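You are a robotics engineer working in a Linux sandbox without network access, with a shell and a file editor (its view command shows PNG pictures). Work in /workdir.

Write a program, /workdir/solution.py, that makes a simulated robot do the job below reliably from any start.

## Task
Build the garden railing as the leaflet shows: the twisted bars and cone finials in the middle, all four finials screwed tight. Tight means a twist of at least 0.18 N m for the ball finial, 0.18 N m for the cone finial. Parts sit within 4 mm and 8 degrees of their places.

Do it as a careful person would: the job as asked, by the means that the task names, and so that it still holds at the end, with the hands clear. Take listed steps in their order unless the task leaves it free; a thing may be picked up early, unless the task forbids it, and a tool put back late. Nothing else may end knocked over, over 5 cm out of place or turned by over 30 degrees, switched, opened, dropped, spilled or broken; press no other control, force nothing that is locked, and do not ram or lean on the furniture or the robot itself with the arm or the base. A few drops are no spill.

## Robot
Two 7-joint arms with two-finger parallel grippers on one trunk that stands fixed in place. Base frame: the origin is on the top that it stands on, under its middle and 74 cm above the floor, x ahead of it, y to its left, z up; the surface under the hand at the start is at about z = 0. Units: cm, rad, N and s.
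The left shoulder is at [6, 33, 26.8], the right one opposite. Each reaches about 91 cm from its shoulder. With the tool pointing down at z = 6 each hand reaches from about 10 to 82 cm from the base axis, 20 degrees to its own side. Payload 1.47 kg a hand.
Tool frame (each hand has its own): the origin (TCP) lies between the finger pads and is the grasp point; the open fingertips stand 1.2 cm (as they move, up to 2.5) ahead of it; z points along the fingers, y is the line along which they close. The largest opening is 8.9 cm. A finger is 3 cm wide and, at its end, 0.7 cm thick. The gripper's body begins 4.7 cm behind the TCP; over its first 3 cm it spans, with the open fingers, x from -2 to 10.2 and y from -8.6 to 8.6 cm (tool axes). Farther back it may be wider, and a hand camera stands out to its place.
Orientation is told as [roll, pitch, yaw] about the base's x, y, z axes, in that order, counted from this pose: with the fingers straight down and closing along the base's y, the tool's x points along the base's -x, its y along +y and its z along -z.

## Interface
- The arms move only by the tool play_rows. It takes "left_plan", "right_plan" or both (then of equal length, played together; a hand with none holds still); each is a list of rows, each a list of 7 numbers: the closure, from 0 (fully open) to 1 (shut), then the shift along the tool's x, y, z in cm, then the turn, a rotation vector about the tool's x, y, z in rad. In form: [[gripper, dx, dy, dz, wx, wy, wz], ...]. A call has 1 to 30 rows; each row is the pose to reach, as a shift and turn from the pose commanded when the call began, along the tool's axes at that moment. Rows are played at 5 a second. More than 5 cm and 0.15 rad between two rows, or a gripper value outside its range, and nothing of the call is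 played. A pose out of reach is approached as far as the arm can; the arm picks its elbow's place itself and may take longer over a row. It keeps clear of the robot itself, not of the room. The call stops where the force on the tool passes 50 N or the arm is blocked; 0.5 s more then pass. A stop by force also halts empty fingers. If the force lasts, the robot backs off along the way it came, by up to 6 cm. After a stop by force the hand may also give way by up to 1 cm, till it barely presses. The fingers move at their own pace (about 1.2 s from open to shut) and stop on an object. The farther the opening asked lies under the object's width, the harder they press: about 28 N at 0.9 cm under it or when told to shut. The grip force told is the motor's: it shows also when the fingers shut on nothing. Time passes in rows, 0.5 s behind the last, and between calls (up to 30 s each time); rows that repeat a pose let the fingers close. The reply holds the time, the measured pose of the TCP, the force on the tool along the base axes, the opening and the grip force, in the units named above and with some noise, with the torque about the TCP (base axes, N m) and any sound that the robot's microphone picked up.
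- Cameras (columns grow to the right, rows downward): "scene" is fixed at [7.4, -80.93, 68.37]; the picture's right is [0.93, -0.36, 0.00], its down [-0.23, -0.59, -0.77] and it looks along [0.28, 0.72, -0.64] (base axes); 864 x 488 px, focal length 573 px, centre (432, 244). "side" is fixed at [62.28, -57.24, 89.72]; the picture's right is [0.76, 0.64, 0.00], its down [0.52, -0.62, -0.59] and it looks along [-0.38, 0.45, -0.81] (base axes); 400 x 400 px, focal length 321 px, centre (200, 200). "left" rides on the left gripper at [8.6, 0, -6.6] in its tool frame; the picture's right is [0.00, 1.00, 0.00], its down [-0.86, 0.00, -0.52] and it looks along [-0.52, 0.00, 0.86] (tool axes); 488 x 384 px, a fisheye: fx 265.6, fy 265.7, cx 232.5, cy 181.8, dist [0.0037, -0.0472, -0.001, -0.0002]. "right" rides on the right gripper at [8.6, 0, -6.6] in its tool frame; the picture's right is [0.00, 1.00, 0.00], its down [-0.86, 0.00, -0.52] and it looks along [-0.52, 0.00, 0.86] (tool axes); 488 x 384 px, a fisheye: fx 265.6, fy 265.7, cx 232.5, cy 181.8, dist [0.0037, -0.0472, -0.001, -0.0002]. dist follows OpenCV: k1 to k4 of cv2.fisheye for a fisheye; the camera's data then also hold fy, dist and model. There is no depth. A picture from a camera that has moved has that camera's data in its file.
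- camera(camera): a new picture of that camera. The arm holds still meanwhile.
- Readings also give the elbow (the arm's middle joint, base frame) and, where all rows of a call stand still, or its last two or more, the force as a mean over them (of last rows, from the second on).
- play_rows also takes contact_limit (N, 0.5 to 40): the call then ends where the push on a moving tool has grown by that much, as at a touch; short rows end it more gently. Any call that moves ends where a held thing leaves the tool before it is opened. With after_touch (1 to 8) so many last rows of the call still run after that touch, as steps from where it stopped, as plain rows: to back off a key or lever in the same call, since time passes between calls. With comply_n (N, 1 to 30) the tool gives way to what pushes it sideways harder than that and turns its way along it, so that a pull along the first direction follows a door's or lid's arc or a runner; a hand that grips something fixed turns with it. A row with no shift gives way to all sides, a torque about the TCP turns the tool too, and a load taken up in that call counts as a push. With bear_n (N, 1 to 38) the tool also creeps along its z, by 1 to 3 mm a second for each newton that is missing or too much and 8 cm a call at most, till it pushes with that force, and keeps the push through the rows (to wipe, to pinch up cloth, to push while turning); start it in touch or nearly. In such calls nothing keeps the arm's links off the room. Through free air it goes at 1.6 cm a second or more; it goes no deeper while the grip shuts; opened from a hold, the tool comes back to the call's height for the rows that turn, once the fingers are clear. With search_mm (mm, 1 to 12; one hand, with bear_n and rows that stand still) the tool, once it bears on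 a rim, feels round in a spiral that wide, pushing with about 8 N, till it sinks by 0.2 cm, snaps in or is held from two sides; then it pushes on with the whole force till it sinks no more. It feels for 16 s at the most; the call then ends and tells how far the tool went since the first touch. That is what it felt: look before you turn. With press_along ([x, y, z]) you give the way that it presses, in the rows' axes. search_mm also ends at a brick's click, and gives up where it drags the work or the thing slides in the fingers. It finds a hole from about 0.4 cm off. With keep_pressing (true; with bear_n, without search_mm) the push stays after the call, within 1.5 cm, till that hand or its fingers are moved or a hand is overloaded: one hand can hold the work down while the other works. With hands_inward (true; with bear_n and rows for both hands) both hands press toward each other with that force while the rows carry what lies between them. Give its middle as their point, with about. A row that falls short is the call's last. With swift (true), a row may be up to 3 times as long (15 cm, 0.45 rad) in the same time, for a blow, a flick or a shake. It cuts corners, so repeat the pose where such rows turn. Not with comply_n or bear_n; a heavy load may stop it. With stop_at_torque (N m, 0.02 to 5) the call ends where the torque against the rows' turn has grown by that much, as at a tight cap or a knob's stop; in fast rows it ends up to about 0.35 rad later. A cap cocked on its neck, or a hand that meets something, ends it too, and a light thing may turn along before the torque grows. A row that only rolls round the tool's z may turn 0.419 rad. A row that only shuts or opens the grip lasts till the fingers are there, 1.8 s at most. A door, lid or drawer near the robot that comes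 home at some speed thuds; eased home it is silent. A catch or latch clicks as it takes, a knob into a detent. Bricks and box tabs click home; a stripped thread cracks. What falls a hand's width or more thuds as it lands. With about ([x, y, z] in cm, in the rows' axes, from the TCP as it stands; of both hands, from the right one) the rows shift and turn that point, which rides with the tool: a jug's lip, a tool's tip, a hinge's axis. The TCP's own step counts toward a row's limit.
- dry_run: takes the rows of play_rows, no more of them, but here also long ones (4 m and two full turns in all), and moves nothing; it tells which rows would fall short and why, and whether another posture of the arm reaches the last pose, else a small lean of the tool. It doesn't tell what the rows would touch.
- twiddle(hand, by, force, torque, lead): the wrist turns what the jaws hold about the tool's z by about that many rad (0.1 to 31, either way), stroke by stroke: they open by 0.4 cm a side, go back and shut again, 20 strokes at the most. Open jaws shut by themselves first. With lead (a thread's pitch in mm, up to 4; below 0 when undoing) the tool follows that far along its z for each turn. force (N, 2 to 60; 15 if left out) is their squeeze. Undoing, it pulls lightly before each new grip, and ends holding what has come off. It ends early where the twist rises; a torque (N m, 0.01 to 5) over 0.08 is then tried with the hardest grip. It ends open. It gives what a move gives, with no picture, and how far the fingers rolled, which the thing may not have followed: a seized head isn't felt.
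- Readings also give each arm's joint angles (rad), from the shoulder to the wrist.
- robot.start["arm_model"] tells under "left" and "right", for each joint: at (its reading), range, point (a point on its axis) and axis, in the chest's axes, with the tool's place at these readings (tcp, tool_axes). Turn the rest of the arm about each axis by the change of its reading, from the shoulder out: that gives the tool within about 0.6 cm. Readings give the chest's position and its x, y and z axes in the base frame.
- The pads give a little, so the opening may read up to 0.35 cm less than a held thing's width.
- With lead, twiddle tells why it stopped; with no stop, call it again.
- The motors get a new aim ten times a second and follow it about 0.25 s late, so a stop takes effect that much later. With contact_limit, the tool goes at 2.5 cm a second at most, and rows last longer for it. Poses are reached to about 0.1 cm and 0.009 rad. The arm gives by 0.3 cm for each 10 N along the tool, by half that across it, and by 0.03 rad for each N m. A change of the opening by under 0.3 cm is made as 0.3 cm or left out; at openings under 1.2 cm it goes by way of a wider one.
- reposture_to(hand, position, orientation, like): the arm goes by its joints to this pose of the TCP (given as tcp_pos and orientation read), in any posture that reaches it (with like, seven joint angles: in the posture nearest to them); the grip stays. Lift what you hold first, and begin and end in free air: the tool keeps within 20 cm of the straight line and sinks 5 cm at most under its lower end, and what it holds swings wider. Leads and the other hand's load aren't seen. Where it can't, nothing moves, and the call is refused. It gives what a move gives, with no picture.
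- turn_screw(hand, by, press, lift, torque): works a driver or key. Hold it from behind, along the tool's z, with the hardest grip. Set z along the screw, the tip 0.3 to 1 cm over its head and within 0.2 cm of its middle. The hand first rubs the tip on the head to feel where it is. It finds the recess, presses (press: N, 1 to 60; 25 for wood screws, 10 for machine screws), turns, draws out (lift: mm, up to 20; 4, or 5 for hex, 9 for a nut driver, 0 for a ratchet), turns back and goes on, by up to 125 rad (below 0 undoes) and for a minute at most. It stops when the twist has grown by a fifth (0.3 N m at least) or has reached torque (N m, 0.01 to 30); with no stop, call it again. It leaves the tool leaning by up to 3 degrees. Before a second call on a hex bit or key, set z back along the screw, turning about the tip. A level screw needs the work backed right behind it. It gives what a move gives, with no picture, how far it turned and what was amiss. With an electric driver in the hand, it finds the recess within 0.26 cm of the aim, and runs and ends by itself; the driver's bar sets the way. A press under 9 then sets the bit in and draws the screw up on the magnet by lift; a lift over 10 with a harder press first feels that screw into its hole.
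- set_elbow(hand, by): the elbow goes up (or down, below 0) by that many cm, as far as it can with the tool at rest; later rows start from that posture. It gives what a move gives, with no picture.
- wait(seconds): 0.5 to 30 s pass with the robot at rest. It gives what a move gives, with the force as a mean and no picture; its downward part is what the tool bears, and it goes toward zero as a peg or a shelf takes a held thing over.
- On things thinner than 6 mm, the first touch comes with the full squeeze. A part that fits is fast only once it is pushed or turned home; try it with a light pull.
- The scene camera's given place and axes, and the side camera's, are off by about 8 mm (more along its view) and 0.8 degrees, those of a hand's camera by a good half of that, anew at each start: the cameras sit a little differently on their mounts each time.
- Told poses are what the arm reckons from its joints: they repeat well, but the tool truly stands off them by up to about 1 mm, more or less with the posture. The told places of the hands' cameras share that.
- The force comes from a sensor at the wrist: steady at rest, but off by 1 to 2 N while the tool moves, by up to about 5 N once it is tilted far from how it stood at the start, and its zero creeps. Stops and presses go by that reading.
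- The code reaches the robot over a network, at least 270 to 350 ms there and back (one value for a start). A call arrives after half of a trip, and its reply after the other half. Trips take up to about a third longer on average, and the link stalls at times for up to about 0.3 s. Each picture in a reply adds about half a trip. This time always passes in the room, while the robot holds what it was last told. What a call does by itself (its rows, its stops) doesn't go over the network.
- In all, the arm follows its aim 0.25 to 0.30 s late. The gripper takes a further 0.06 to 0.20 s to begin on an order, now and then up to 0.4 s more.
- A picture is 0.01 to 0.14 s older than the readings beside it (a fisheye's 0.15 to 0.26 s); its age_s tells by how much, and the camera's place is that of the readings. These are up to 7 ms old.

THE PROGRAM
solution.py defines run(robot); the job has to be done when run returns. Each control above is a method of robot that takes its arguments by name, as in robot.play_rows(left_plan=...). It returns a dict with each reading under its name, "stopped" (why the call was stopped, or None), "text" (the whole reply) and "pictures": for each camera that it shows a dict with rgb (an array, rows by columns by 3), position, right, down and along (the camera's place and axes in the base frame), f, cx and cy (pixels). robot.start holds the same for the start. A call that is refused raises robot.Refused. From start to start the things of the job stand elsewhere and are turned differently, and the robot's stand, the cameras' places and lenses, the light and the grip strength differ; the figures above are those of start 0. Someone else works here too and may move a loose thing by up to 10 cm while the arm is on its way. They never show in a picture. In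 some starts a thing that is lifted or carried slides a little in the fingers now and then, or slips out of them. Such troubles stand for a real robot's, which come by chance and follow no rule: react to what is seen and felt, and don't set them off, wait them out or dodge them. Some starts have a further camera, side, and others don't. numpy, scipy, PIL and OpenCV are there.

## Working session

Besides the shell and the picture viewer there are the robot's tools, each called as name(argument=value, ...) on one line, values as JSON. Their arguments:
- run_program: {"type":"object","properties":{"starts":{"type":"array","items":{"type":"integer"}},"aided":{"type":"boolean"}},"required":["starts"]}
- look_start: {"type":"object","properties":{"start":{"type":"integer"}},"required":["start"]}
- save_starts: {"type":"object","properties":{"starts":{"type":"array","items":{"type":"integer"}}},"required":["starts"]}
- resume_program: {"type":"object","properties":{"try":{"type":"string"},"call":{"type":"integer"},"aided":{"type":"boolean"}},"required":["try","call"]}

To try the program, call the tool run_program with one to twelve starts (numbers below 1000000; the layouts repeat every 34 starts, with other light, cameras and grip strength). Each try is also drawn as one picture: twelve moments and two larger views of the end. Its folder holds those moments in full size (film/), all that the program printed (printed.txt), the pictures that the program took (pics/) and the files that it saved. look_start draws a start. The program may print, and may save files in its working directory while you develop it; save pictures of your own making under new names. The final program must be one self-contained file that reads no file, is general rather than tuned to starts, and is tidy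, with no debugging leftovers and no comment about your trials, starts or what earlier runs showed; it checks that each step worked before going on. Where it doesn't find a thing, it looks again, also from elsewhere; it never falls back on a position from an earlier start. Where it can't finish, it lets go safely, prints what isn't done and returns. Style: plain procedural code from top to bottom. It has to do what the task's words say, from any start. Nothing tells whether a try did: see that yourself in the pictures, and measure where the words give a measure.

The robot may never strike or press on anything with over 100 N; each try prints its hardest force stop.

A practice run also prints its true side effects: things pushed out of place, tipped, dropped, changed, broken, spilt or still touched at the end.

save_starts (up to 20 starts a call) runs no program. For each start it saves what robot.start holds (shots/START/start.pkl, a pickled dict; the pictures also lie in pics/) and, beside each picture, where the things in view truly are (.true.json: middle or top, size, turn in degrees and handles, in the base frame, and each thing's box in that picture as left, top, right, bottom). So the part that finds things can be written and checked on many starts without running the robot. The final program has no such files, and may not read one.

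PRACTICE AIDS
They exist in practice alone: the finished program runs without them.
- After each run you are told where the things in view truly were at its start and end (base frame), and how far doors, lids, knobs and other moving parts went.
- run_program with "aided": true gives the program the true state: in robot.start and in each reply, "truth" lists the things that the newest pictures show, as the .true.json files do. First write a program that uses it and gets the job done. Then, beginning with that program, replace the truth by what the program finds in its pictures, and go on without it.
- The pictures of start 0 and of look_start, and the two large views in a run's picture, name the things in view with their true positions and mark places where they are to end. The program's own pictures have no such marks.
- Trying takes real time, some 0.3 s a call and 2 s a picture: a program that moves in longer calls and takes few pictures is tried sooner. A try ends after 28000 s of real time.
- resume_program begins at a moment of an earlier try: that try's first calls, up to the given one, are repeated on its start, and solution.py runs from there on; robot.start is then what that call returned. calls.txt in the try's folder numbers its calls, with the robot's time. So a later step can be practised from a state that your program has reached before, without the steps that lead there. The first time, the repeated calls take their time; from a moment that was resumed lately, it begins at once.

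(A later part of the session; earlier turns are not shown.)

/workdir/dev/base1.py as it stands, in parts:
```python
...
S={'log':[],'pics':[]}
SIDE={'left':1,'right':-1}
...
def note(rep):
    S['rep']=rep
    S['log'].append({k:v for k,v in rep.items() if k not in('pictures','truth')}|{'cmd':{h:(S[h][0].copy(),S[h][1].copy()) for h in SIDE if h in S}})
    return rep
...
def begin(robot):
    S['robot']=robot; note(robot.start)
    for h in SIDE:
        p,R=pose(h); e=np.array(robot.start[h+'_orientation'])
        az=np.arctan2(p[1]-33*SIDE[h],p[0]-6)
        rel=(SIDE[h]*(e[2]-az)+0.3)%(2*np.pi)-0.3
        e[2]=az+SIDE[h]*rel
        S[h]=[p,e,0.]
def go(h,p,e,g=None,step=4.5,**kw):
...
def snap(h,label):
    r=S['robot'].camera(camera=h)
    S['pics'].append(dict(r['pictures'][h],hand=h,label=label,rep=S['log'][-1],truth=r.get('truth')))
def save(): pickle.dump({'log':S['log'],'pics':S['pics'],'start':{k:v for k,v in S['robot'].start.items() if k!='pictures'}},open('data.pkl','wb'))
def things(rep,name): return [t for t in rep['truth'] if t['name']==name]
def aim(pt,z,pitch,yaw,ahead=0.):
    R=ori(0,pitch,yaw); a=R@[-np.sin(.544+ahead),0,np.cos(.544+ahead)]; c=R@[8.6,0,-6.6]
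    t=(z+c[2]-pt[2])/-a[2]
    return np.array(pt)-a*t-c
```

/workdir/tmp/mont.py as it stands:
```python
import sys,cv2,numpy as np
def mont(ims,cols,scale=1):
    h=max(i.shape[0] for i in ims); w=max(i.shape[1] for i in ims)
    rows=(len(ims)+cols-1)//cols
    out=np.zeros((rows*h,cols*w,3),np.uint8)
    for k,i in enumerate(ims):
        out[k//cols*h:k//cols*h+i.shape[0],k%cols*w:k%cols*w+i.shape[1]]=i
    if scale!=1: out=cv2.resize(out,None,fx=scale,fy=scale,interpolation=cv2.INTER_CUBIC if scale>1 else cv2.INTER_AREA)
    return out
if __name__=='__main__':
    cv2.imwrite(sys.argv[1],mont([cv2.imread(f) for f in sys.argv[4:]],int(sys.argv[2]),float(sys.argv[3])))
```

run_program(starts=[0,2,6,17], aided=true)

```text
start 0: the program ran to its end; ended at 88 s after 44 calls; force stops 0; side effects: none; picture: runs/004_start0/film.png
truly, at the start (base frame, cm): foot rail middle [28.2, 1.2, 2.3], turned -176.0 degrees; plain bar middle [41.8, 36.2, 10.3], turned -91.0 degrees; copper knuckle middle [11.6, -16.2, 1.5], turned 59.0 degrees; twisted bar middle [41.9, 41.2, 10.3], turned -91.0 degrees; copper knuckle middle [22.9, -14.6, 1.5], turned 48.0 degrees; twisted bar middle [41.7, 31.2, 10.3], turned -91.0 degrees; copper knuckle middle [25.4, -43.0, 1.5], turned -121.0 degrees; plain bar middle [41.6, 26.2, 10.3], turned -91.0 degrees; copper knuckle middle [17.1, -10.9, 1.5], turned 127.0 degrees; straight rail middle [38.4, -28.4, 1.6], turned -91.0 degrees; scrolled rail middle [50.2, -27.6, 1.6], turned 77.0 degrees; ball finial middle [41.1, 14.2, 1.2], turned 62.0 degrees; cone finial middle [32.8, 38.0, 1.2], turned -18.0 degrees; cone finial middle [16.7, 23.8, 1.2], turned 96.0 degrees; ball finial middle [26.9, 43.5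, 1.2], turned -36.0 degrees; bar block middle [41.8, 33.7, 2.0], turned -91.0 degrees
truly, at the end (base frame, cm): foot rail middle [28.2, 1.2, 2.3], turned -176.0 degrees; plain bar middle [41.8, 36.2, 10.3], turned -91.0 degrees; copper knuckle middle [11.6, -16.2, 1.5], turned 59.0 degrees; twisted bar middle [41.9, 41.2, 10.3], turned -91.0 degrees; copper knuckle middle [22.9, -14.6, 1.5], turned 48.0 degrees; twisted bar middle [41.7, 31.2, 10.3], turned -91.0 degrees; copper knuckle middle [25.4, -43.0, 1.5], turned -121.0 degrees; plain bar middle [41.6, 26.2, 10.3], turned -91.0 degrees; copper knuckle middle [17.1, -10.9, 1.5], turned 127.0 degrees; straight rail middle [38.4, -28.4, 1.6], turned -91.0 degrees; scrolled rail middle [50.2, -27.6, 1.6], turned 77.0 degrees; ball finial middle [41.1, 14.2, 1.2], turned 62.0 degrees; cone finial middle [32.8, 38.0, 1.2], turned -18.0 degrees; cone finial middle [16.7, 23.8, 1.2], turned 96.0 degrees; ball finial middle [26.9, 43.5, 1.2], turned -36.0 degrees
left 0 [48.09, 47.88, 41.96] [0.002, 0.251, 0.995] [0.267, 0.199, -0.822, 1.283, 0.267, 1.944, -2.639] 12.1
left 1 [47.93, 11.95, 42.01] [0.002, 0.25, 0.098] [0.73, 0.276, -0.443, 1.131, 0.227, 1.984, -2.688] 15.2
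left 2 [38.02, 7.97, 42.03] [-0.002, 0.102, -3.14] [0.709, -0.265, -0.003, 1.784, -0.068, 1.548, 0.705] 22.1
left 3 [35.97, 55.06, 41.95] [-0.004, 0.098, -2.685] [0.421, -0.595, -0.696, 1.881, -0.396, 1.632, 0.211] 25.9
left 0 [27.85  0.3  30.  ] [27.79, 0.32, 29.98] 0.3 -1.945 [-0.004, 0.302, -1.946] [0.274, -0.187, 0.771, 1.967, -0.106, 1.499, 2.239] 30.1
left 1 [20.86  3.5  28.  ] [20.84, 3.46, 27.96] 0.55 2.839 [0.0, 0.553, 2.836] [0.867, -0.86, 0.429, 2.69, -0.134, 0.913, 0.976] 33.7
left 2 [28.42  2.14 30.  ] [28.36, 2.15, 30.01] 0.3 1.339 [0.002, 0.297, 1.337] [1.48, -0.572, -0.548, 2.349, -0.075, 1.091, -0.801] 37.4
left 3 [34.57  0.81 28.  ] [34.63, 0.86, 27.97] 0.5 -0.061 [-0.005, 0.497, -0.065] [2.728, -0.449, -1.815, 1.702, -0.051, 1.651, -2.241] 41.1
left 4 [18.44  1.8  28.  ] [18.46, 1.81, 27.93] -0.1 -0.061 [-0.002, -0.106, -0.061] [1.88, -0.607, -0.496, 2.374, -0.391, 1.314, -1.644] 43.6
right 0 [48.05, -47.95, 42.09] [-0.002, 0.246, -0.997] [0.548, 0.321, -1.257, 1.272, 0.403, 1.988, -2.751] 49.9
right 1 [48.06, -11.86, 42.02] [-0.001, 0.251, -0.098] [1.054, 0.38, -0.953, 1.107, 0.398, 2.035, -2.805] 53.0
right 2 [38.02, -7.98, 41.99] [0.0, 0.098, -3.14] [1.143, -0.286, -0.354, 1.78, -0.168, 1.562, 0.792] 60.5
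right 3 [36.0, -55.12, 42.02] [-0.003, 0.094, 2.686] [0.82, -0.829, -0.81, 1.841, -0.635, 1.798, 0.442] 64.2
right 0 [27.82  2.09 30.  ] [27.93, 2.07, 30.0] 0.3 1.978 [-0.002, 0.298, 1.978] [0.77, -0.07, 0.358, 1.895, -0.199, 1.511, 2.321] 69.2
right 1 [20.94 -1.34 28.  ] [21.02, -1.36, 28.02] 0.55 -2.805 [0.0, 0.55, -2.805] [1.124, -0.712, 0.216, 2.634, -0.387, 0.923, 1.166] 73.6
right 2 [28.45  0.27 30.  ] [28.48, 0.31, 30.05] 0.3 -1.305 [0.0, 0.3, -1.304] [1.789, -0.597, -0.764, 2.288, -0.218, 1.091, -0.686] 77.4
right 3 [34.55  1.81 28.  ] [34.59, 1.86, 27.98] 0.5 0.095 [0.0, 0.503, 0.098] [2.819, -0.749, -1.653, 1.593, -0.297, 1.723, -2.018] 81.1
right 4 [18.46  0.27 28.  ] [18.53, 0.23, 28.06] -0.1 0.095 [0.0, -0.105, 0.093] [2.208, -0.649, -0.73, 2.306, -0.531, 1.372, -1.536] 83.5
61.77414655685425

start 2: the program ran to its end; ended at 88 s after 44 calls; force stops 0; side effects: none; picture: runs/004_start2/film.png
truly, at the start (base frame, cm): foot rail middle [28.2, -7.7, 2.3], turned -89.0 degrees; plain bar middle [44.4, 19.4, 10.3], turned -93.0 degrees; copper knuckle middle [41.6, -17.6, 1.5], turned -9.0 degrees; twisted bar middle [44.7, 24.4, 10.3], turned -93.0 degrees; copper knuckle middle [33.1, -38.1, 1.5], turned -131.0 degrees; twisted bar middle [44.1, 14.5, 10.3], turned -93.0 degrees; copper knuckle middle [40.3, -55.7, 1.5], turned 53.0 degrees; plain bar middle [43.8, 9.5, 10.3], turned -93.0 degrees; copper knuckle middle [12.3, -1.9, 1.5], turned -8.0 degrees; straight rail middle [42.9, -37.2, 1.6], turned -71.0 degrees; scrolled rail middle [18.2, -52.3, 1.6], turned 88.0 degrees; ball finial middle [12.2, 17.8, 1.2], turned 169.0 degrees; cone finial middle [17.3, 33.4, 2.8], turned -129.0 degrees; cone finial middle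 [27.4, 15.5, 1.2], turned 103.0 degrees; ball finial middle [15.2, 25.4, 2.0], turned -56.0 degrees; bar block middle [44.3, 16.9, 2.0], turned -93.0 degrees
truly, at the end (base frame, cm): foot rail middle [28.2, -7.7, 2.3], turned -89.0 degrees; plain bar middle [44.4, 19.4, 10.3], turned -93.0 degrees; copper knuckle middle [41.6, -17.6, 1.5], turned -9.0 degrees; twisted bar middle [44.7, 24.4, 10.3], turned -93.0 degrees; copper knuckle middle [33.1, -38.1, 1.5], turned -131.0 degrees; twisted bar middle [44.1, 14.5, 10.3], turned -93.0 degrees; copper knuckle middle [40.3, -55.7, 1.5], turned 53.0 degrees; plain bar middle [43.8, 9.5, 10.3], turned -93.0 degrees; copper knuckle middle [12.3, -1.9, 1.5], turned -8.0 degrees; straight rail middle [42.9, -37.2, 1.6], turned -71.0 degrees; scrolled rail middle [18.2, -52.3, 1.6], turned 88.0 degrees; ball finial middle [12.2, 17.8, 1.2], turned 169.0 degrees; cone finial middle [17.3, 33.4, 2.8], turned -129.0 degrees; cone finial middle [27.4, 15.5, 1.2], turned 103.0 degrees; ball finial middle [15.2, 25.4, 2.0], turned -56.0 degrees
left 0 [47.83, 48.14, 42.04] [0.002, 0.251, 1.0] [0.26, 0.192, -0.817, 1.286, 0.262, 1.944, -2.637] 12.7
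left 1 [47.98, 12.12, 42.0] [0.003, 0.25, 0.098] [0.653, 0.267, -0.342, 1.134, 0.201, 1.981, -2.672] 16.4
left 2 [38.02, 7.97, 42.03] [-0.004, 0.099, 3.138] [0.668, -0.264, 0.028, 1.78, -0.059, 1.55, 0.693] 23.7
left 3 [35.9, 55.13, 42.07] [0.003, 0.098, -2.684] [0.394, -0.581, -0.688, 1.878, -0.375, 1.628, 0.192] 27.3
left 0 [27.75 -8.56 30.  ] [27.83, -8.63, 29.95] 0.3 -2.055 [-0.005, 0.3, -2.053] [0.401, 0.201, 0.894, 1.656, -0.354, 1.59, 2.426] 31.9
left 1 [21.15 -4.61 28.  ] [21.15, -4.59, 28.06] 0.55 2.729 [0.002, 0.55, 2.728] [0.757, -0.585, 0.55, 2.513, -0.168, 0.78, 0.969] 35.5
left 2 [28.52 -6.79 30.  ] [28.55, -6.84, 29.95] 0.3 1.229 [-0.003, 0.296, 1.227] [1.248, -0.22, -0.274, 2.124, 0.204, 1.059, -1.025] 39.0
left 3 [34.49 -8.79 28.  ] [34.57, -8.76, 27.97] 0.5 -0.171 [0.002, 0.501, -0.169] [1.094, 0.473, -0.387, 1.292, 0.436, 1.84, -2.58] 42.5
left 4 [18.56 -6.03 28.  ] [18.58, -6.04, 28.01] -0.1 -0.171 [0.002, -0.103, -0.169] [1.499, -0.267, -0.171, 2.173, -0.15, 1.194, -1.925] 45.0
right 0 [48.01, -47.96, 42.04] [-0.001, 0.248, -1.002] [1.662, -0.559, -1.539, 1.278, -0.361, 1.972, -2.108] 51.3
right 1 [48.05, -12.1, 42.07] [-0.002, 0.253, -0.103] [2.684, -0.609, -1.677, 1.107, -0.429, 2.047, -2.201] 55.0
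right 2 [37.95, -8.03, 42.05] [-0.002, 0.101, -3.136] [1.299, -0.312, -0.471, 1.784, -0.213, 1.569, 0.829] 62.4
right 3 [36.06, -54.95, 42.01] [0.002, 0.099, 2.69] [0.916, -0.904, -0.805, 1.838, -0.707, 1.855, 0.51] 66.7
right 0 [27.95 -6.77 30.  ] [27.97, -6.69, 30.03] 0.3 1.834 [-0.002, 0.302, 1.831] [0.805, -0.305, 0.192, 2.126, -0.169, 1.517, 2.32] 70.4
right 1 [20.65 -9.17 28.  ] [20.69, -9.14, 28.0] 0.55 -2.949 [-0.002, 0.553, -2.951] [1.246, -0.979, 0.119, 2.759, -0.44, 1.145, 1.276] 74.7
right 2 [28.32 -8.66 30.  ] [28.34, -8.64, 29.98] 0.3 -1.449 [-0.003, 0.299, -1.447] [1.801, -1.045, -0.771, 2.442, -0.536, 1.309, -0.374] 78.4
right 3 [34.57 -8.02 28.  ] [34.65, -7.99, 28.03] 0.5 -0.049 [-0.002, 0.506, -0.049] [2.47, -1.183, -1.222, 1.841, -0.581, 1.866, -1.676] 81.9
right 4 [18.43 -7.22 28.  ] [18.49, -7.24, 27.97] -0.1 -0.049 [-0.003, -0.108, -0.045] [2.306, -1.042, -0.702, 2.44, -0.693, 1.649, -1.227] 84.3
60.61010432243347

start 6: the program ran to its end; ended at 92 s after 45 calls; force stops 0; side effects: none; picture: runs/004_start6/film.png
truly, at the start (base frame, cm): foot rail middle [28.5, -17.0, 2.3], turned -90.0 degrees; plain bar middle [42.0, 3.5, 10.3], turned -81.0 degrees; copper knuckle middle [14.2, -15.6, 1.5], turned 166.0 degrees; twisted bar middle [41.3, 8.4, 10.3], turned -81.0 degrees; copper knuckle middle [15.9, -51.8, 1.5], turned -156.0 degrees; twisted bar middle [42.8, -1.5, 10.3], turned -81.0 degrees; copper knuckle middle [33.8, -38.3, 1.5], turned -55.0 degrees; plain bar middle [43.6, -6.4, 10.3], turned -81.0 degrees; copper knuckle middle [16.5, -38.8, 1.5], turned 83.0 degrees; straight rail middle [39.5, -42.1, 1.6], turned -86.0 degrees; scrolled rail middle [48.3, -31.2, 2.0], turned 97.0 degrees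; ball finial middle [28.4, 11.2, 2.0], turned -79.0 degrees; cone finial middle [13.2, 23.4, 1.2], turned -26.0 degrees; cone finial middle [14.0, 0.6, 1.2], turned -5.0 degrees; ball finial middle [25.4, 5.6, 1.2], turned 148.0 degrees; bar block middle [42.4, 1.0, 2.0], turned -81.0 degrees
truly, at the end (base frame, cm): foot rail middle [28.5, -17.0, 2.3], turned -90.0 degrees; plain bar middle [42.0, 3.5, 10.3], turned -81.0 degrees; copper knuckle middle [14.2, -15.6, 1.5], turned 166.0 degrees; twisted bar middle [41.3, 8.4, 10.3], turned -81.0 degrees; copper knuckle middle [15.9, -51.8, 1.5], turned -156.0 degrees; twisted bar middle [42.8, -1.5, 10.3], turned -81.0 degrees; copper knuckle middle [33.8, -38.3, 1.5], turned -55.0 degrees; plain bar middle [43.6, -6.4, 10.3], turned -81.0 degrees; copper knuckle middle [16.5, -38.8, 1.5], turned 83.0 degrees; straight rail middle [39.5, -42.1, 1.6], turned -86.0 degrees; scrolled rail middle [48.3, -31.2, 2.0], turned 97.0 degrees; ball finial middle [28.4, 11.2, 2.0], turned -79.0 degrees; cone finial middle [13.2, 23.4, 1.2], turned -26.0 degrees; cone finial middle [14.0, 0.6, 1.2], turned -5.0 degrees; ball finial middle [25.4, 5.6, 1.2], turned 148.0 degrees
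left 0 [48.05, 48.03, 42.12] [0.002, 0.246, 1.0] [0.164, 0.178, -0.691, 1.281, 0.237, 1.937, -2.613] 17.7
left 1 [48.0, 12.09, 42.02] [0.002, 0.248, 0.103] [0.565, 0.257, -0.223, 1.14, 0.175, 1.972, -2.648] 21.7
left 2 [38.0, 8.04, 42.05] [0.0, 0.1, 3.14] [0.538, -0.271, 0.133, 1.784, -0.026, 1.546, 0.665] 29.2
left 3 [36.12, 54.6, 41.78] [-0.023, 0.108, -2.7] [0.227, -0.532, -0.576, 1.913, -0.318, 1.58, 0.126] 32.8
left 0 [ 27.99 -17.82  30.  ] [28.08, -17.81, 29.98] 0.3 -2.131 [-0.002, 0.302, -2.133] [0.714, 0.593, 0.873, 1.189, -0.621, 1.791, 2.498] 37.6
left 1 [ 21.71 -13.38  28.  ] [21.73, -13.34, 28.04] 0.55 2.652 [-0.002, 0.548, 2.648] [0.421, -0.333, 0.892, 2.265, -0.216, 0.724, 0.977] 41.2
left 2 [ 28.89 -16.12  30.  ] [28.92, -16.1, 30.0] 0.3 1.152 [0.0, 0.3, 1.15] [0.714, 0.073, 0.34, 1.817, 0.244, 1.087, -1.035] 44.8
left 3 [ 34.68 -18.57  28.  ] [34.46, -18.46, 28.1] 0.5 -0.248 [-0.003, 0.491, -0.194] [0.822, 1.012, 0.428, 0.394, 0.031, 2.087, -2.208] 48.4
left 4 [ 19.02 -14.6   28.  ] [18.58, -15.32, 27.93] -0.1 -0.248 [-0.002, -0.11, -0.19] [0.949, 0.04, 0.417, 1.864, -0.126, 1.201, -1.922] 51.3
right 0 [48.05, -47.97, 42.06] [-0.002, 0.244, -0.998] [-0.208, 0.141, -0.246, 1.293, 0.168, 1.918, -2.557] 57.8
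right 1 [48.06, -11.99, 42.01] [-0.004, 0.248, -0.099] [0.251, 0.262, 0.188, 1.134, 0.082, 1.965, -2.58] 60.8
right 2 [38.03, -8.0, 41.98] [-0.003, 0.105, -3.138] [0.058, -0.323, 0.506, 1.791, 0.103, 1.543, 0.546] 67.6
right 3 [36.03, -55.03, 42.01] [0.0, 0.097, 2.682] [-0.239, -0.417, -0.295, 1.897, -0.112, 1.548, -0.059] 71.2
right 0 [ 28.47 -16.03  30.  ] [28.47, -16.06, 30.01] 0.3 1.601 [-0.002, 0.3, 1.602] [-0.407, -0.922, 0.836, 2.283, 0.335, 1.627, 1.721] 74.7
right 1 [ 20.81 -16.69  28.  ] [20.91, -16.69, 27.94] 0.55 3.101 [0.0, 0.55, 3.103] [0.524, -1.454, 0.543, 2.841, 0.18, 1.297, 0.742] 78.3
right 2 [ 28.39 -17.96  30.  ] [28.44, -17.98, 29.94] 0.3 -1.682 [0.002, 0.298, -1.681] [0.958, -0.991, -0.391, 2.599, -0.127, 1.274, -0.737] 81.9
right 3 [ 34.63 -18.77  28.  ] [34.72, -18.75, 28.04] 0.5 -0.282 [0.002, 0.504, -0.281] [1.756, -0.731, -1.164, 2.087, -0.22, 1.667, -2.051] 85.6
right 4 [ 19.1  -14.28  28.  ] [19.09, -14.27, 27.97] -0.1 -0.282 [0.005, -0.105, -0.286] [1.506, -0.983, -0.283, 2.602, -0.34, 1.51, -1.487] 88.0
65.30631256103516

start 17: the program ran to its end; ended at 87 s after 44 calls; force stops 0; side effects: none; picture: runs/004_start17/film.png
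truly, at the start (base frame, cm): foot rail middle [42.0, 15.6, 2.3], turned -171.0 degrees; plain bar middle [75.2, -15.9, 10.3], turned 167.0 degrees; copper knuckle middle [36.6, -20.6, 1.5], turned 91.0 degrees; twisted bar middle [80.1, -17.0, 10.3], turned 167.0 degrees; copper knuckle middle [6.7, -13.7, 1.5], turned 164.0 degrees; twisted bar middle [70.4, -14.8, 10.3], turned 167.0 degrees; copper knuckle middle [18.4, 7.5, 1.5], turned -84.0 degrees; plain bar middle [65.5, -13.6, 10.3], turned 167.0 degrees; copper knuckle middle [8.9, 0.6, 1.5], turned -150.0 degrees; straight rail middle [24.0, -8.2, 1.6], turned 171.0 degrees; scrolled rail middle [6.7, 16.6, 1.6], turned 18.0 degrees; ball finial middle [51.5, -9.7, 1.2], turned -162.0 degrees; cone finial middle [75.2, 14.8, 2.8], turned -169.0 degrees; cone finial middle [57.2, -1.5, 1.2], turned 144.0 degrees; ball finial middle [75.0, 3.4, 2.0], turned -171.0 degrees; railing leaflet middle [41.5, -36.6, 13.3], turned -180.0 degrees
truly, at the end (base frame, cm): foot rail middle [42.0, 15.6, 2.3], turned -171.0 degrees; plain bar middle [75.2, -15.9, 10.3], turned 167.0 degrees; copper knuckle middle [36.6, -20.6, 1.5], turned 91.0 degrees; twisted bar middle [80.1, -17.0, 10.3], turned 167.0 degrees; copper knuckle middle [6.7, -13.7, 1.5], turned 164.0 degrees; twisted bar middle [70.4, -14.8, 10.3], turned 167.0 degrees; copper knuckle middle [18.4, 7.5, 1.5], turned -84.0 degrees; plain bar middle [65.5, -13.6, 10.3], turned 167.0 degrees; copper knuckle middle [8.9, 0.6, 1.5], turned -150.0 degrees; straight rail middle [24.0, -8.2, 1.6], turned 171.0 degrees; scrolled rail middle [6.7, 16.6, 1.6], turned 18.0 degrees; ball finial middle [51.5, -9.7, 1.2], turned -162.0 degrees; cone finial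 middle [75.2, 14.8, 2.8], turned -169.0 degrees; cone finial middle [57.2, -1.5, 1.2], turned 144.0 degrees; ball finial middle [75.0, 3.4, 2.0], turned -171.0 degrees; rail rest middle [23.5, -11.4, 0.6], turned 171.0 degrees
.101] [2.684, -0.565, -1.733, 1.126, -0.382, 2.023, -2.232] 14.3
left 2 [37.97, 7.95, 42.02] [0.003, 0.101, -3.14] [1.244, -0.304, -0.431, 1.784, -0.197, 1.564, 0.822] 21.2
left 3 [36.08, 54.94, 42.04] [0.002, 0.098, -2.686] [0.902, -0.892, -0.806, 1.838, -0.695, 1.847, 0.501] 25.6
left 0 [42.13 14.64 30.  ] [42.09, 14.71, 30.13] 0.3 -1.433 [-0.002, 0.297, -1.431] [0.853, -0.098, -0.243, 1.922, -0.237, 1.524, 2.361] 29.9
left 1 [34.47 14.01 28.  ] [34.46, 14.05, 28.04] 0.55 -2.933 [0.003, 0.552, -2.931] [1.093, -0.733, -0.183, 2.62, -0.705, 1.105, 1.435] 34.5
left 2 [41.73 16.53 30.  ] [41.74, 16.53, 29.96] 0.3 1.85 [0.003, 0.302, 1.848] [1.641, -0.958, -0.956, 2.278, -0.63, 1.272, -0.34] 38.3
left 3 [47.75 18.37 28.  ] [47.77, 18.4, 27.97] 0.5 0.45 [0.002, 0.506, 0.452] [2.29, -1.166, -1.323, 1.59, -0.637, 1.901, -1.712] 42.0
left 4 [33.19 11.35 28.  ] [33.17, 11.39, 27.91] -0.1 0.45 [-0.002, -0.103, 0.45] [2.077, -0.997, -0.895, 2.286, -0.813, 1.641, -1.25] 44.6
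STOP stopped in row 6 (right hand): the arm was blocked; the commanded pose is now the measured one
right 0 [45.67, -39.76, 42.21] [0.003, 0.168, -0.813] [0.253, -0.096, -0.447, 1.559, 0.059, 1.805, -2.506] 51.1
right 1 [47.94, -12.02, 41.96] [-0.002, 0.246, -0.103] [0.501, 0.251, -0.138, 1.145, 0.154, 1.967, -2.63] 53.9
right 2 [37.97, -8.05, 41.94] [0.0, 0.107, -3.14] [0.454, -0.281, 0.201, 1.796, -0.009, 1.536, 0.648] 60.8
STOP stopped in row 8 (right hand): the arm was blocked (forearm on something outside); the commanded pose is now the measured one
right 3 [37.0, -33.09, 41.89] [0.004, 0.108, 2.901] [0.194, -0.607, -0.106, 2.054, -0.099, 1.59, 0.337] 64.4
right 0 [41.67 16.51 30.  ] [41.63, 16.51, 30.14] 0.3 1.916 [-0.002, 0.295, 1.913] [0.859, 0.864, 0.572, 0.604, -0.644, 1.957, 2.346] 68.4
right 1 [34.6  13.51 28.  ] [34.66, 13.51, 28.09] 0.55 -2.867 [0.002, 0.552, -2.866] [0.337, -0.019, 0.806, 2.051, -0.565, 0.813, 1.204] 72.1
right 2 [42.2  14.65 30.  ] [42.17, 14.69, 30.02] 0.3 -1.367 [0.005, 0.3, -1.363] [0.216, 0.337, 0.749, 1.573, -0.002, 1.115, -0.866] 75.7
right 3 [48.38 15.81 28.  ] [46.56, 15.44, 28.59] 0.5 0.033 [0.004, 0.442, -0.37] [0.555, 1.042, 0.761, 0.41, -0.215, 1.915, -1.806] 79.0
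right 4 [32.22 15.27 28.  ] [31.52, 21.32, 27.66] -0.1 0.033 [0.005, -0.159, -0.375] [0.654, 0.543, 0.775, 1.316, -0.529, 1.459, -1.339] 82.5
STOP stopped in row 10 (right hand): the arm was blocked (forearm on something outside); the commanded pose is now the measured one
61.048343658447266
```

```bash
cd /workdir; ls runs; cat runs/*_start0/printed.txt | tail -20; ls runs/*_start2
```

```text
003_start0
004_start0
004_start17
004_start2
004_start6
chest axes: [[1.0, 0.0, 0.0], [0.0, 1.0, 0.0], [0.0, 0.0, 1.0]]
left 0 [48.09, 47.88, 41.96] [0.002, 0.251, 0.995] [0.267, 0.199, -0.822, 1.283, 0.267, 1.944, -2.639] 12.1
left 1 [47.93, 11.95, 42.01] [0.002, 0.25, 0.098] [0.73, 0.276, -0.443, 1.131, 0.227, 1.984, -2.688] 15.2
left 2 [38.02, 7.97, 42.03] [-0.002, 0.102, -3.14] [0.709, -0.265, -0.003, 1.784, -0.068, 1.548, 0.705] 22.1
left 3 [35.97, 55.06, 41.95] [-0.004, 0.098, -2.685] [0.421, -0.595, -0.696, 1.881, -0.396, 1.632, 0.211] 25.9
left 0 [27.85  0.3  30.  ] [27.79, 0.32, 29.98] 0.3 -1.945 [-0.004, 0.302, -1.946] [0.274, -0.187, 0.771, 1.967, -0.106, 1.499, 2.239] 30.1
left 1 [20.86  3.5  28.  ] [20.84, 3.46, 27.96] 0.55 2.839 [0.0, 0.553, 2.836] [0.867, -0.86, 0.429, 2.69, -0.134, 0.913, 0.976] 33.7
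left 2 [28.42  2.14 30.  ] [28.36, 2.15, 30.01] 0.3 1.339 [0.002, 0.297, 1.337] [1.48, -0.572, -0.548, 2.349, -0.075, 1.091, -0.801] 37.4
left 3 [34.57  0.81 28.  ] [34.63, 0.86, 27.97] 0.5 -0.061 [-0.005, 0.497, -0.065] [2.728, -0.449, -1.815, 1.702, -0.051, 1.651, -2.241] 41.1
left 4 [18.44  1.8  28.  ] [18.46, 1.81, 27.93] -0.1 -0.061 [-0.002, -0.106, -0.061] [1.88, -0.607, -0.496, 2.374, -0.391, 1.314, -1.644] 43.6
right 0 [48.05, -47.95, 42.09] [-0.002, 0.246, -0.997] [0.548, 0.321, -1.257, 1.272, 0.403, 1.988, -2.751] 49.9
right 1 [48.06, -11.86, 42.02] [-0.001, 0.251, -0.098] [1.054, 0.38, -0.953, 1.107, 0.398, 2.035, -2.805] 53.0
right 2 [38.02, -7.98, 41.99] [0.0, 0.098, -3.14] [1.143, -0.286, -0.354, 1.78, -0.168, 1.562, 0.792] 60.5
right 3 [36.0, -55.12, 42.02] [-0.003, 0.094, 2.686] [0.82, -0.829, -0.81, 1.841, -0.635, 1.798, 0.442] 64.2
right 0 [27.82  2.09 30.  ] [27.93, 2.07, 30.0] 0.3 1.978 [-0.002, 0.298, 1.978] [0.77, -0.07, 0.358, 1.895, -0.199, 1.511, 2.321] 69.2
right 1 [20.94 -1.34 28.  ] [21.02, -1.36, 28.02] 0.55 -2.805 [0.0, 0.55, -2.805] [1.124, -0.712, 0.216, 2.634, -0.387, 0.923, 1.166] 73.6
right 2 [28.45  0.27 30.  ] [28.48, 0.31, 30.05] 0.3 -1.305 [0.0, 0.3, -1.304] [1.789, -0.597, -0.764, 2.288, -0.218, 1.091, -0.686] 77.4
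right 3 [34.55  1.81 28.  ] [34.59, 1.86, 27.98] 0.5 0.095 [0.0, 0.503, 0.098] [2.819, -0.749, -1.653, 1.593, -0.297, 1.723, -2.018] 81.1
right 4 [18.46  0.27 28.  ] [18.53, 0.23, 28.06] -0.1 0.095 [0.0, -0.105, 0.093] [2.208, -0.649, -0.73, 2.306, -0.531, 1.372, -1.536] 83.5
61.77414655685425
calls.txt
data.pkl
film
film.png
pics
printed.txt
solution.py
```

```bash
cd /workdir; mkdir -p data; for s in 0 2 6 17; do cp runs/004_start$s/data.pkl data/cal$s.pkl; done; cat > tmp/show.py <<'E'
import sys,pickle,cv2,re
sys.path.insert(0,'/workdir/tmp')
from mont import mont
d=pickle.load(open(sys.argv[1],'rb'))
ims=[]
for i,p in enumerate(d['pics']):
    if re.search(sys.argv[2],f"{i}:{p['hand']}:{p['label']}"):
        im=p['rgb'][:,:,::-1].copy(); cv2.putText(im,f"{i} {p['hand']} {p['label']}",(150,375),0,.5,(0,0,255),1); ims.append(im)
cv2.imwrite('/workdir/tmp/a.png',mont(ims,int(sys.argv[3]),float(sys.argv[4])))
E
python3 tmp/show.py data/cal2.pkl 'survey|right:foot[0-3]' 4 0.9; cp tmp/a.png tmp/b.png; python3 tmp/show.py data/cal17.pkl survey 4 0.9
```

```text
(no output)
```

View /workdir/tmp/b.png

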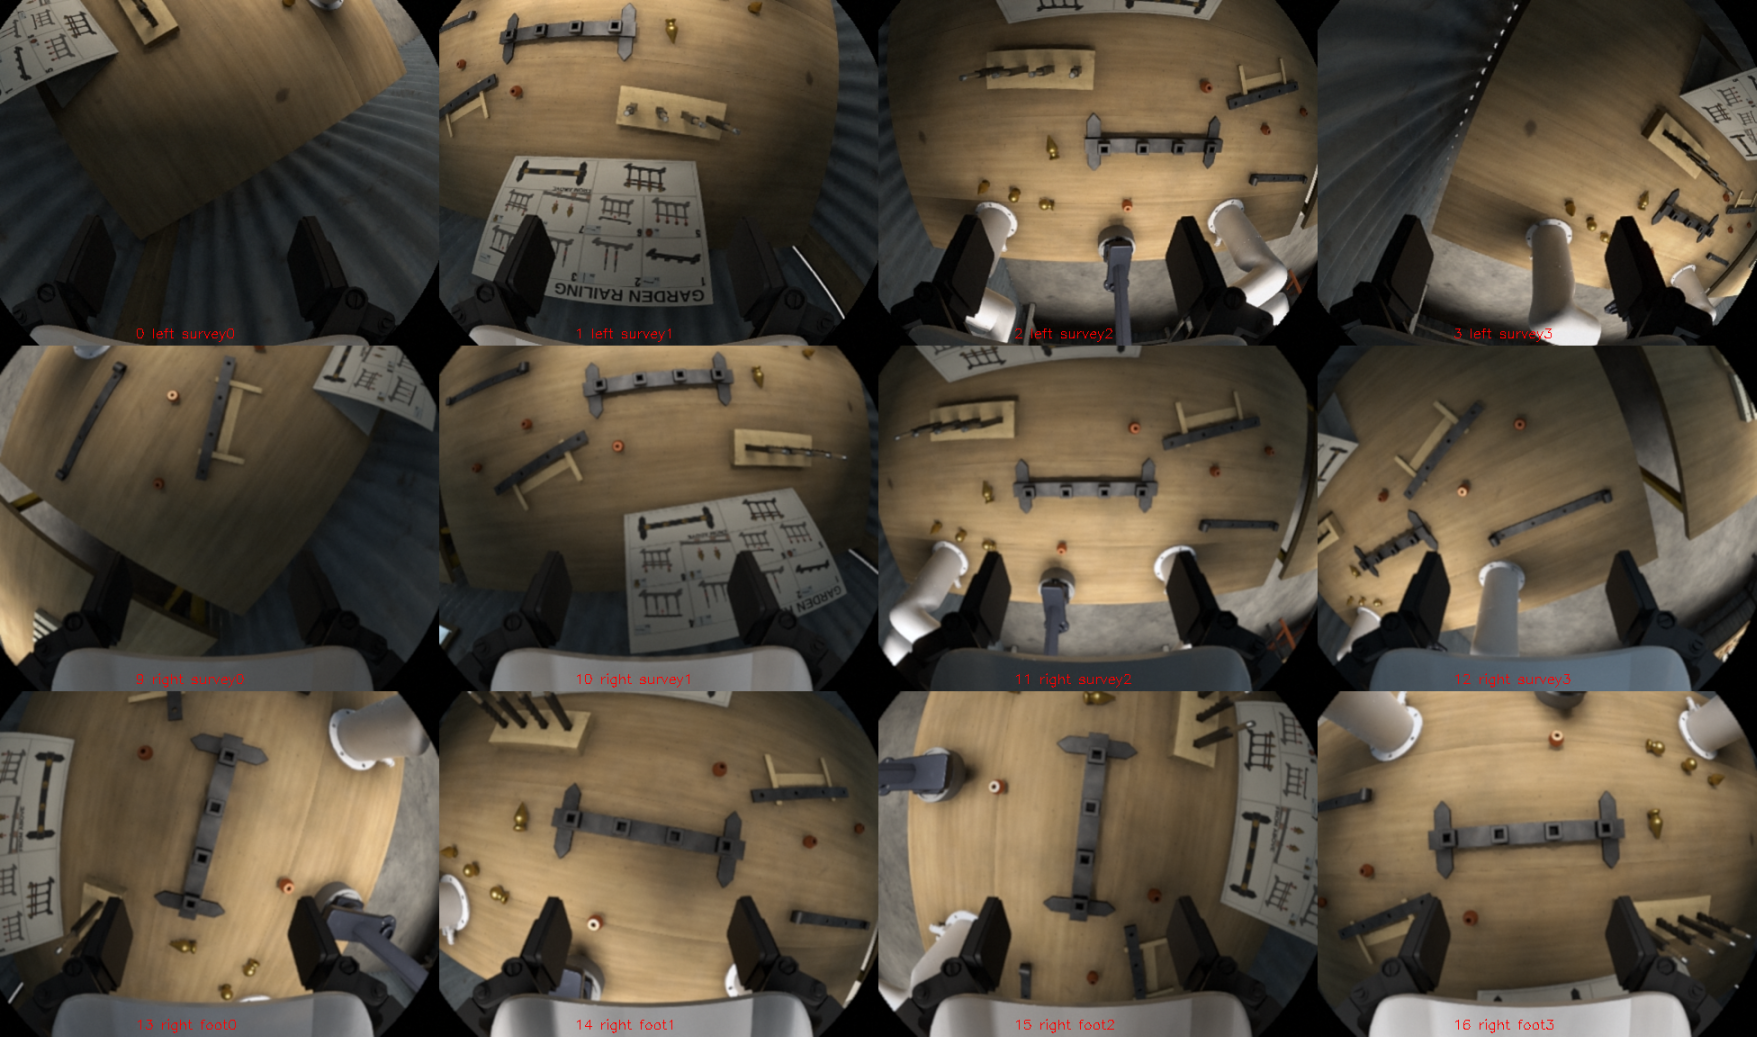

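View /workdir/tmp/a.png

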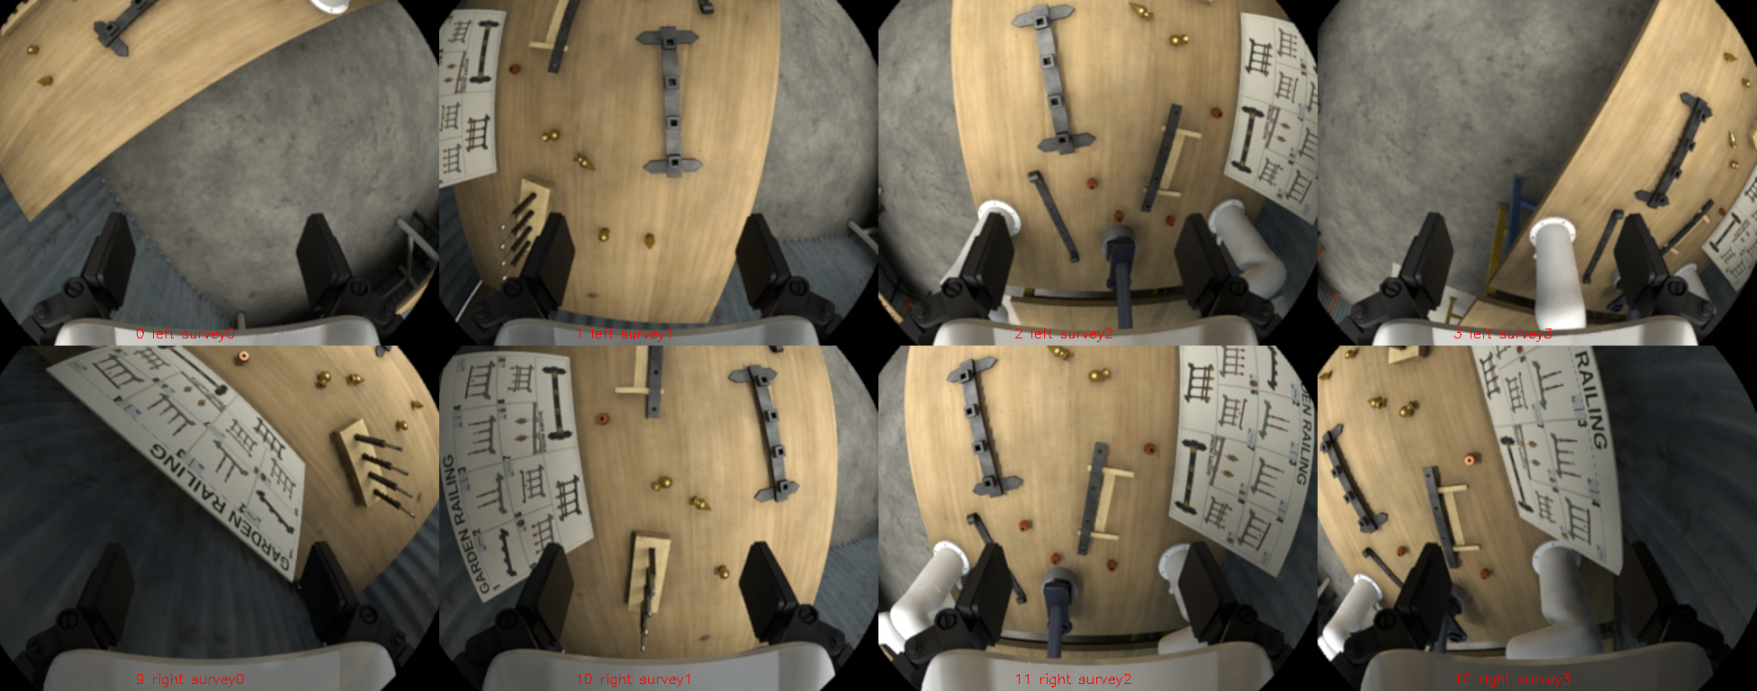

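```bash
cd /workdir; cat dev/base1.py > solution.py; cat >> solution.py <<'E'
def run(robot):
    begin(robot); t0=time.time()
    for h in SIDE: go(h,[*S[h][0][:2],42],S[h][1])
    foot=np.array(things(robot.start,'foot rail')[0]['centre'])
    go('right',[30,-50,42],[0,0,-1.57])
    h='left'
    def view(pt,z,pitch,yaw,label,ahead=-.1):
        p=aim(pt,z,pitch,yaw,ahead); r=go(h,p,[0,pitch,yaw]); snap(h,label)
    view([66,8,18],32,-.4,0.1,'leaf')
    view([66,-2,18],32,-.4,0.1,'leaf')
    view([60,8,8],20,-.4,0.1,'leaf')
    view([60,-2,8],20,-.4,0.1,'leaf')
    go(h,[40,5,30],[0,0,0.5])
    s=1
    az=s*np.arctan2(foot[1]-33*s,foot[0]-6)
    for k,(rel,pitch,z) in enumerate([(5.3,.3,30),(3.8,.55,28),(2.3,.3,30),(0.9,.5,28),(0.9,-.1,28)]):
        view(foot,z,pitch,s*(az+rel),f'foot{k}')
    view([40,2,3],12,-.1,0.1,'close')
    view([40,2,3],9,0.4,0.1,'close')
    view([40,2,3],10,0.,1.6,'close')
    view([36,2,3],7,-.4,1.6,'close')
    view([32,2,3],12,.4,1.6,'close')
    go(h,[30,5,30],[0,0,1.6])
    view([41.8,31,14],22,-.6,0.3,'bars',-.2)
    view([41.8,31,12],18,-.8,0.1,'bars',-.2)
    go(h,[30,25,30],[0,0,0.3])
    view([41.8,33,18],30,.2,0.3,'bars')
    go(h,[30,25,30],[0,0,0.3])
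    go(h,[22,12,22],[0,-1.0,-0.3])
    go('right',[42,0,22],[0,0,-1.57],0)
    go(h,[20,8,27],[0,-1.0,-0.3])
    snap(h,'grip')
    go('right',[42,0,22],[0,0,-3.14],0); snap(h,'grip')
    for g in (.5,.75,.9,1):
        go('right',[42,0,22],[0,0,-3.14],g); r=note(robot.wait(seconds=1)); print(g,r['right_finger_gap'],r['right_finger_force']); snap(h,'grip'); snap('right','self')
    h='right'
    p0=np.array([42,0,22.]);e0=np.array([0,0,-3.14])
    for d in ([0,0,0],[.05,0,0],[.1,0,0],[.15,0,0],[.1,0,0],[.05,0,0],[0,0,0],[0,.05,0],[0,.1,0],[0,0,0]):
        r=go(h,p0+d,e0); print(d,np.round(np.array(r[h+'_tcp_pos'])-p0,2),r[h+'_orientation'],end=';')
    r=note(robot.wait(seconds=1));print(np.round(np.array(r[h+'_tcp_pos'])-p0,2),r[h+'_orientation'])
    for d in ([0.003,0,0],[.006,0,0],[.009,0,0],[.006,0,0],[0.003,0,0],[0,0,0]):
        r=go(h,p0,e0+d); print(d,np.round(np.array(r[h+'_tcp_pos'])-p0,2),r[h+'_orientation'],end=';')
    save()
E
```

```text
(no output)
```

run_program(starts=[0], aided=true)

```text
start 0: the program ran to its end; ended at 119 s after 81 calls; force stops 0; side effects: none; picture: runs/005_start0/film.png
truly, at the start (base frame, cm): foot rail middle [28.2, 1.2, 2.3], turned -176.0 degrees; plain bar middle [41.8, 36.2, 10.3], turned -91.0 degrees; copper knuckle middle [11.6, -16.2, 1.5], turned 59.0 degrees; twisted bar middle [41.9, 41.2, 10.3], turned -91.0 degrees; copper knuckle middle [22.9, -14.6, 1.5], turned 48.0 degrees; twisted bar middle [41.7, 31.2, 10.3], turned -91.0 degrees; copper knuckle middle [25.4, -43.0, 1.5], turned -121.0 degrees; plain bar middle [41.6, 26.2, 10.3], turned -91.0 degrees; copper knuckle middle [17.1, -10.9, 1.5], turned 127.0 degrees; straight rail middle [38.4, -28.4, 1.6],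 turned -91.0 degrees; scrolled rail middle [50.2, -27.6, 1.6], turned 77.0 degrees; ball finial middle [41.1, 14.2, 1.2], turned 62.0 degrees; cone finial middle [32.8, 38.0, 1.2], turned -18.0 degrees; cone finial middle [16.7, 23.8, 1.2], turned 96.0 degrees; ball finial middle [26.9, 43.5, 1.2], turned -36.0 degrees; bar block middle [41.8, 33.7, 2.0], turned -91.0 degrees
truly, at the end (base frame, cm): foot rail middle [28.2, 1.2, 2.3], turned -176.0 degrees; plain bar middle [41.8, 36.9, 10.3], turned -91.0 degrees; copper knuckle middle [11.6, -16.2, 1.5], turned 59.0 degrees; twisted bar middle [41.9, 41.2, 10.3], turned -91.0 degrees; copper knuckle middle [22.9, -14.6, 1.5], turned 48.0 degrees; twisted bar middle [41.7, 31.2, 10.3], turned -91.0 degrees; copper knuckle middle [25.4, -43.0, 1.5], turned -121.0 degrees; plain bar middle [41.0, 26.9, 10.3], turned -91.0 degrees; copper knuckle middle [17.1, -10.9, 1.5], turned 127.0 degrees; straight rail middle [38.4, -28.4, 1.6], turned -91.0 degrees; scrolled rail middle [50.2, -27.6, 1.6], turned 77.0 degrees; ball finial middle [41.1, 14.2, 1.2], turned 62.0 degrees; cone finial middle [32.8, 38.0, 1.2], turned -18.0 degrees; cone finial middle [16.7, 23.8, 1.2], turned 96.0 degrees; ball finial middle [26.9, 43.5, 1.2], turned -36.0 degrees; railing leaflet middle [65.9, 3.0, 13.3], turned -90.0 degrees
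0.5 4.39 0.0
0.75 2.21 0.0
0.9 0.84 0.0
1 0.0 21.1
[0, 0, 0] [0.02 0.02 0.02] [-0.002, 0.0, 3.14];[0.05, 0, 0] [0.02 0.02 0.02] [-0.002, 0.0, 3.14];[0.1, 0, 0] [ 0.12 -0.02  0.01] [-0.002, 0.0, 3.14];[0.15, 0, 0] [ 0.12 -0.01  0.  ] [-0.002, 0.0, 3.14];[0.1, 0, 0] [ 0.12 -0.01  0.  ] [-0.002, 0.0, 3.14];[0.05, 0, 0] [0.04 0.02 0.02] [-0.002, 0.0, 3.14];[0, 0, 0] [0.05 0.01 0.02] [-0.002, 0.0, 3.14];[0, 0.05, 0] [0.05 0.01 0.02] [-0.002, 0.0, 3.14];[0, 0.1, 0] [-0.03  0.18  0.01] [-0.002, 0.0, 3.14];[0, 0, 0] [ 0.04 -0.    0.01] [-0.002, 0.0, 3.14];[0.03 0.01 0.  ] [-0.002, 0.0, 3.14]
[0.003, 0, 0] [0.03 0.01 0.  ] [-0.002, 0.0, 3.14];[0.006, 0, 0] [0.02 0.02 0.  ] [0.007, -0.004, 3.14];[0.009, 0, 0] [0.04 0.02 0.  ] [0.007, -0.004, 3.14];[0.006, 0, 0] [0.03 0.02 0.  ] [0.007, -0.004, 3.14];[0.003, 0, 0] [0.04 0.02 0.  ] [0.007, -0.004, 3.14];[0, 0, 0] [ 0.04 -0.    0.  ] [-0.002, 0.0, 3.14];
```

```bash
cd /workdir; cp runs/005_start0/data.pkl data/close0.pkl; python3 tmp/show.py data/close0.pkl 'leaf' 2 1.7; cp tmp/a.png tmp/b.png; python3 tmp/show.py data/close0.pkl 'close|bars' 3 1.3
```

```text
(no output)
```

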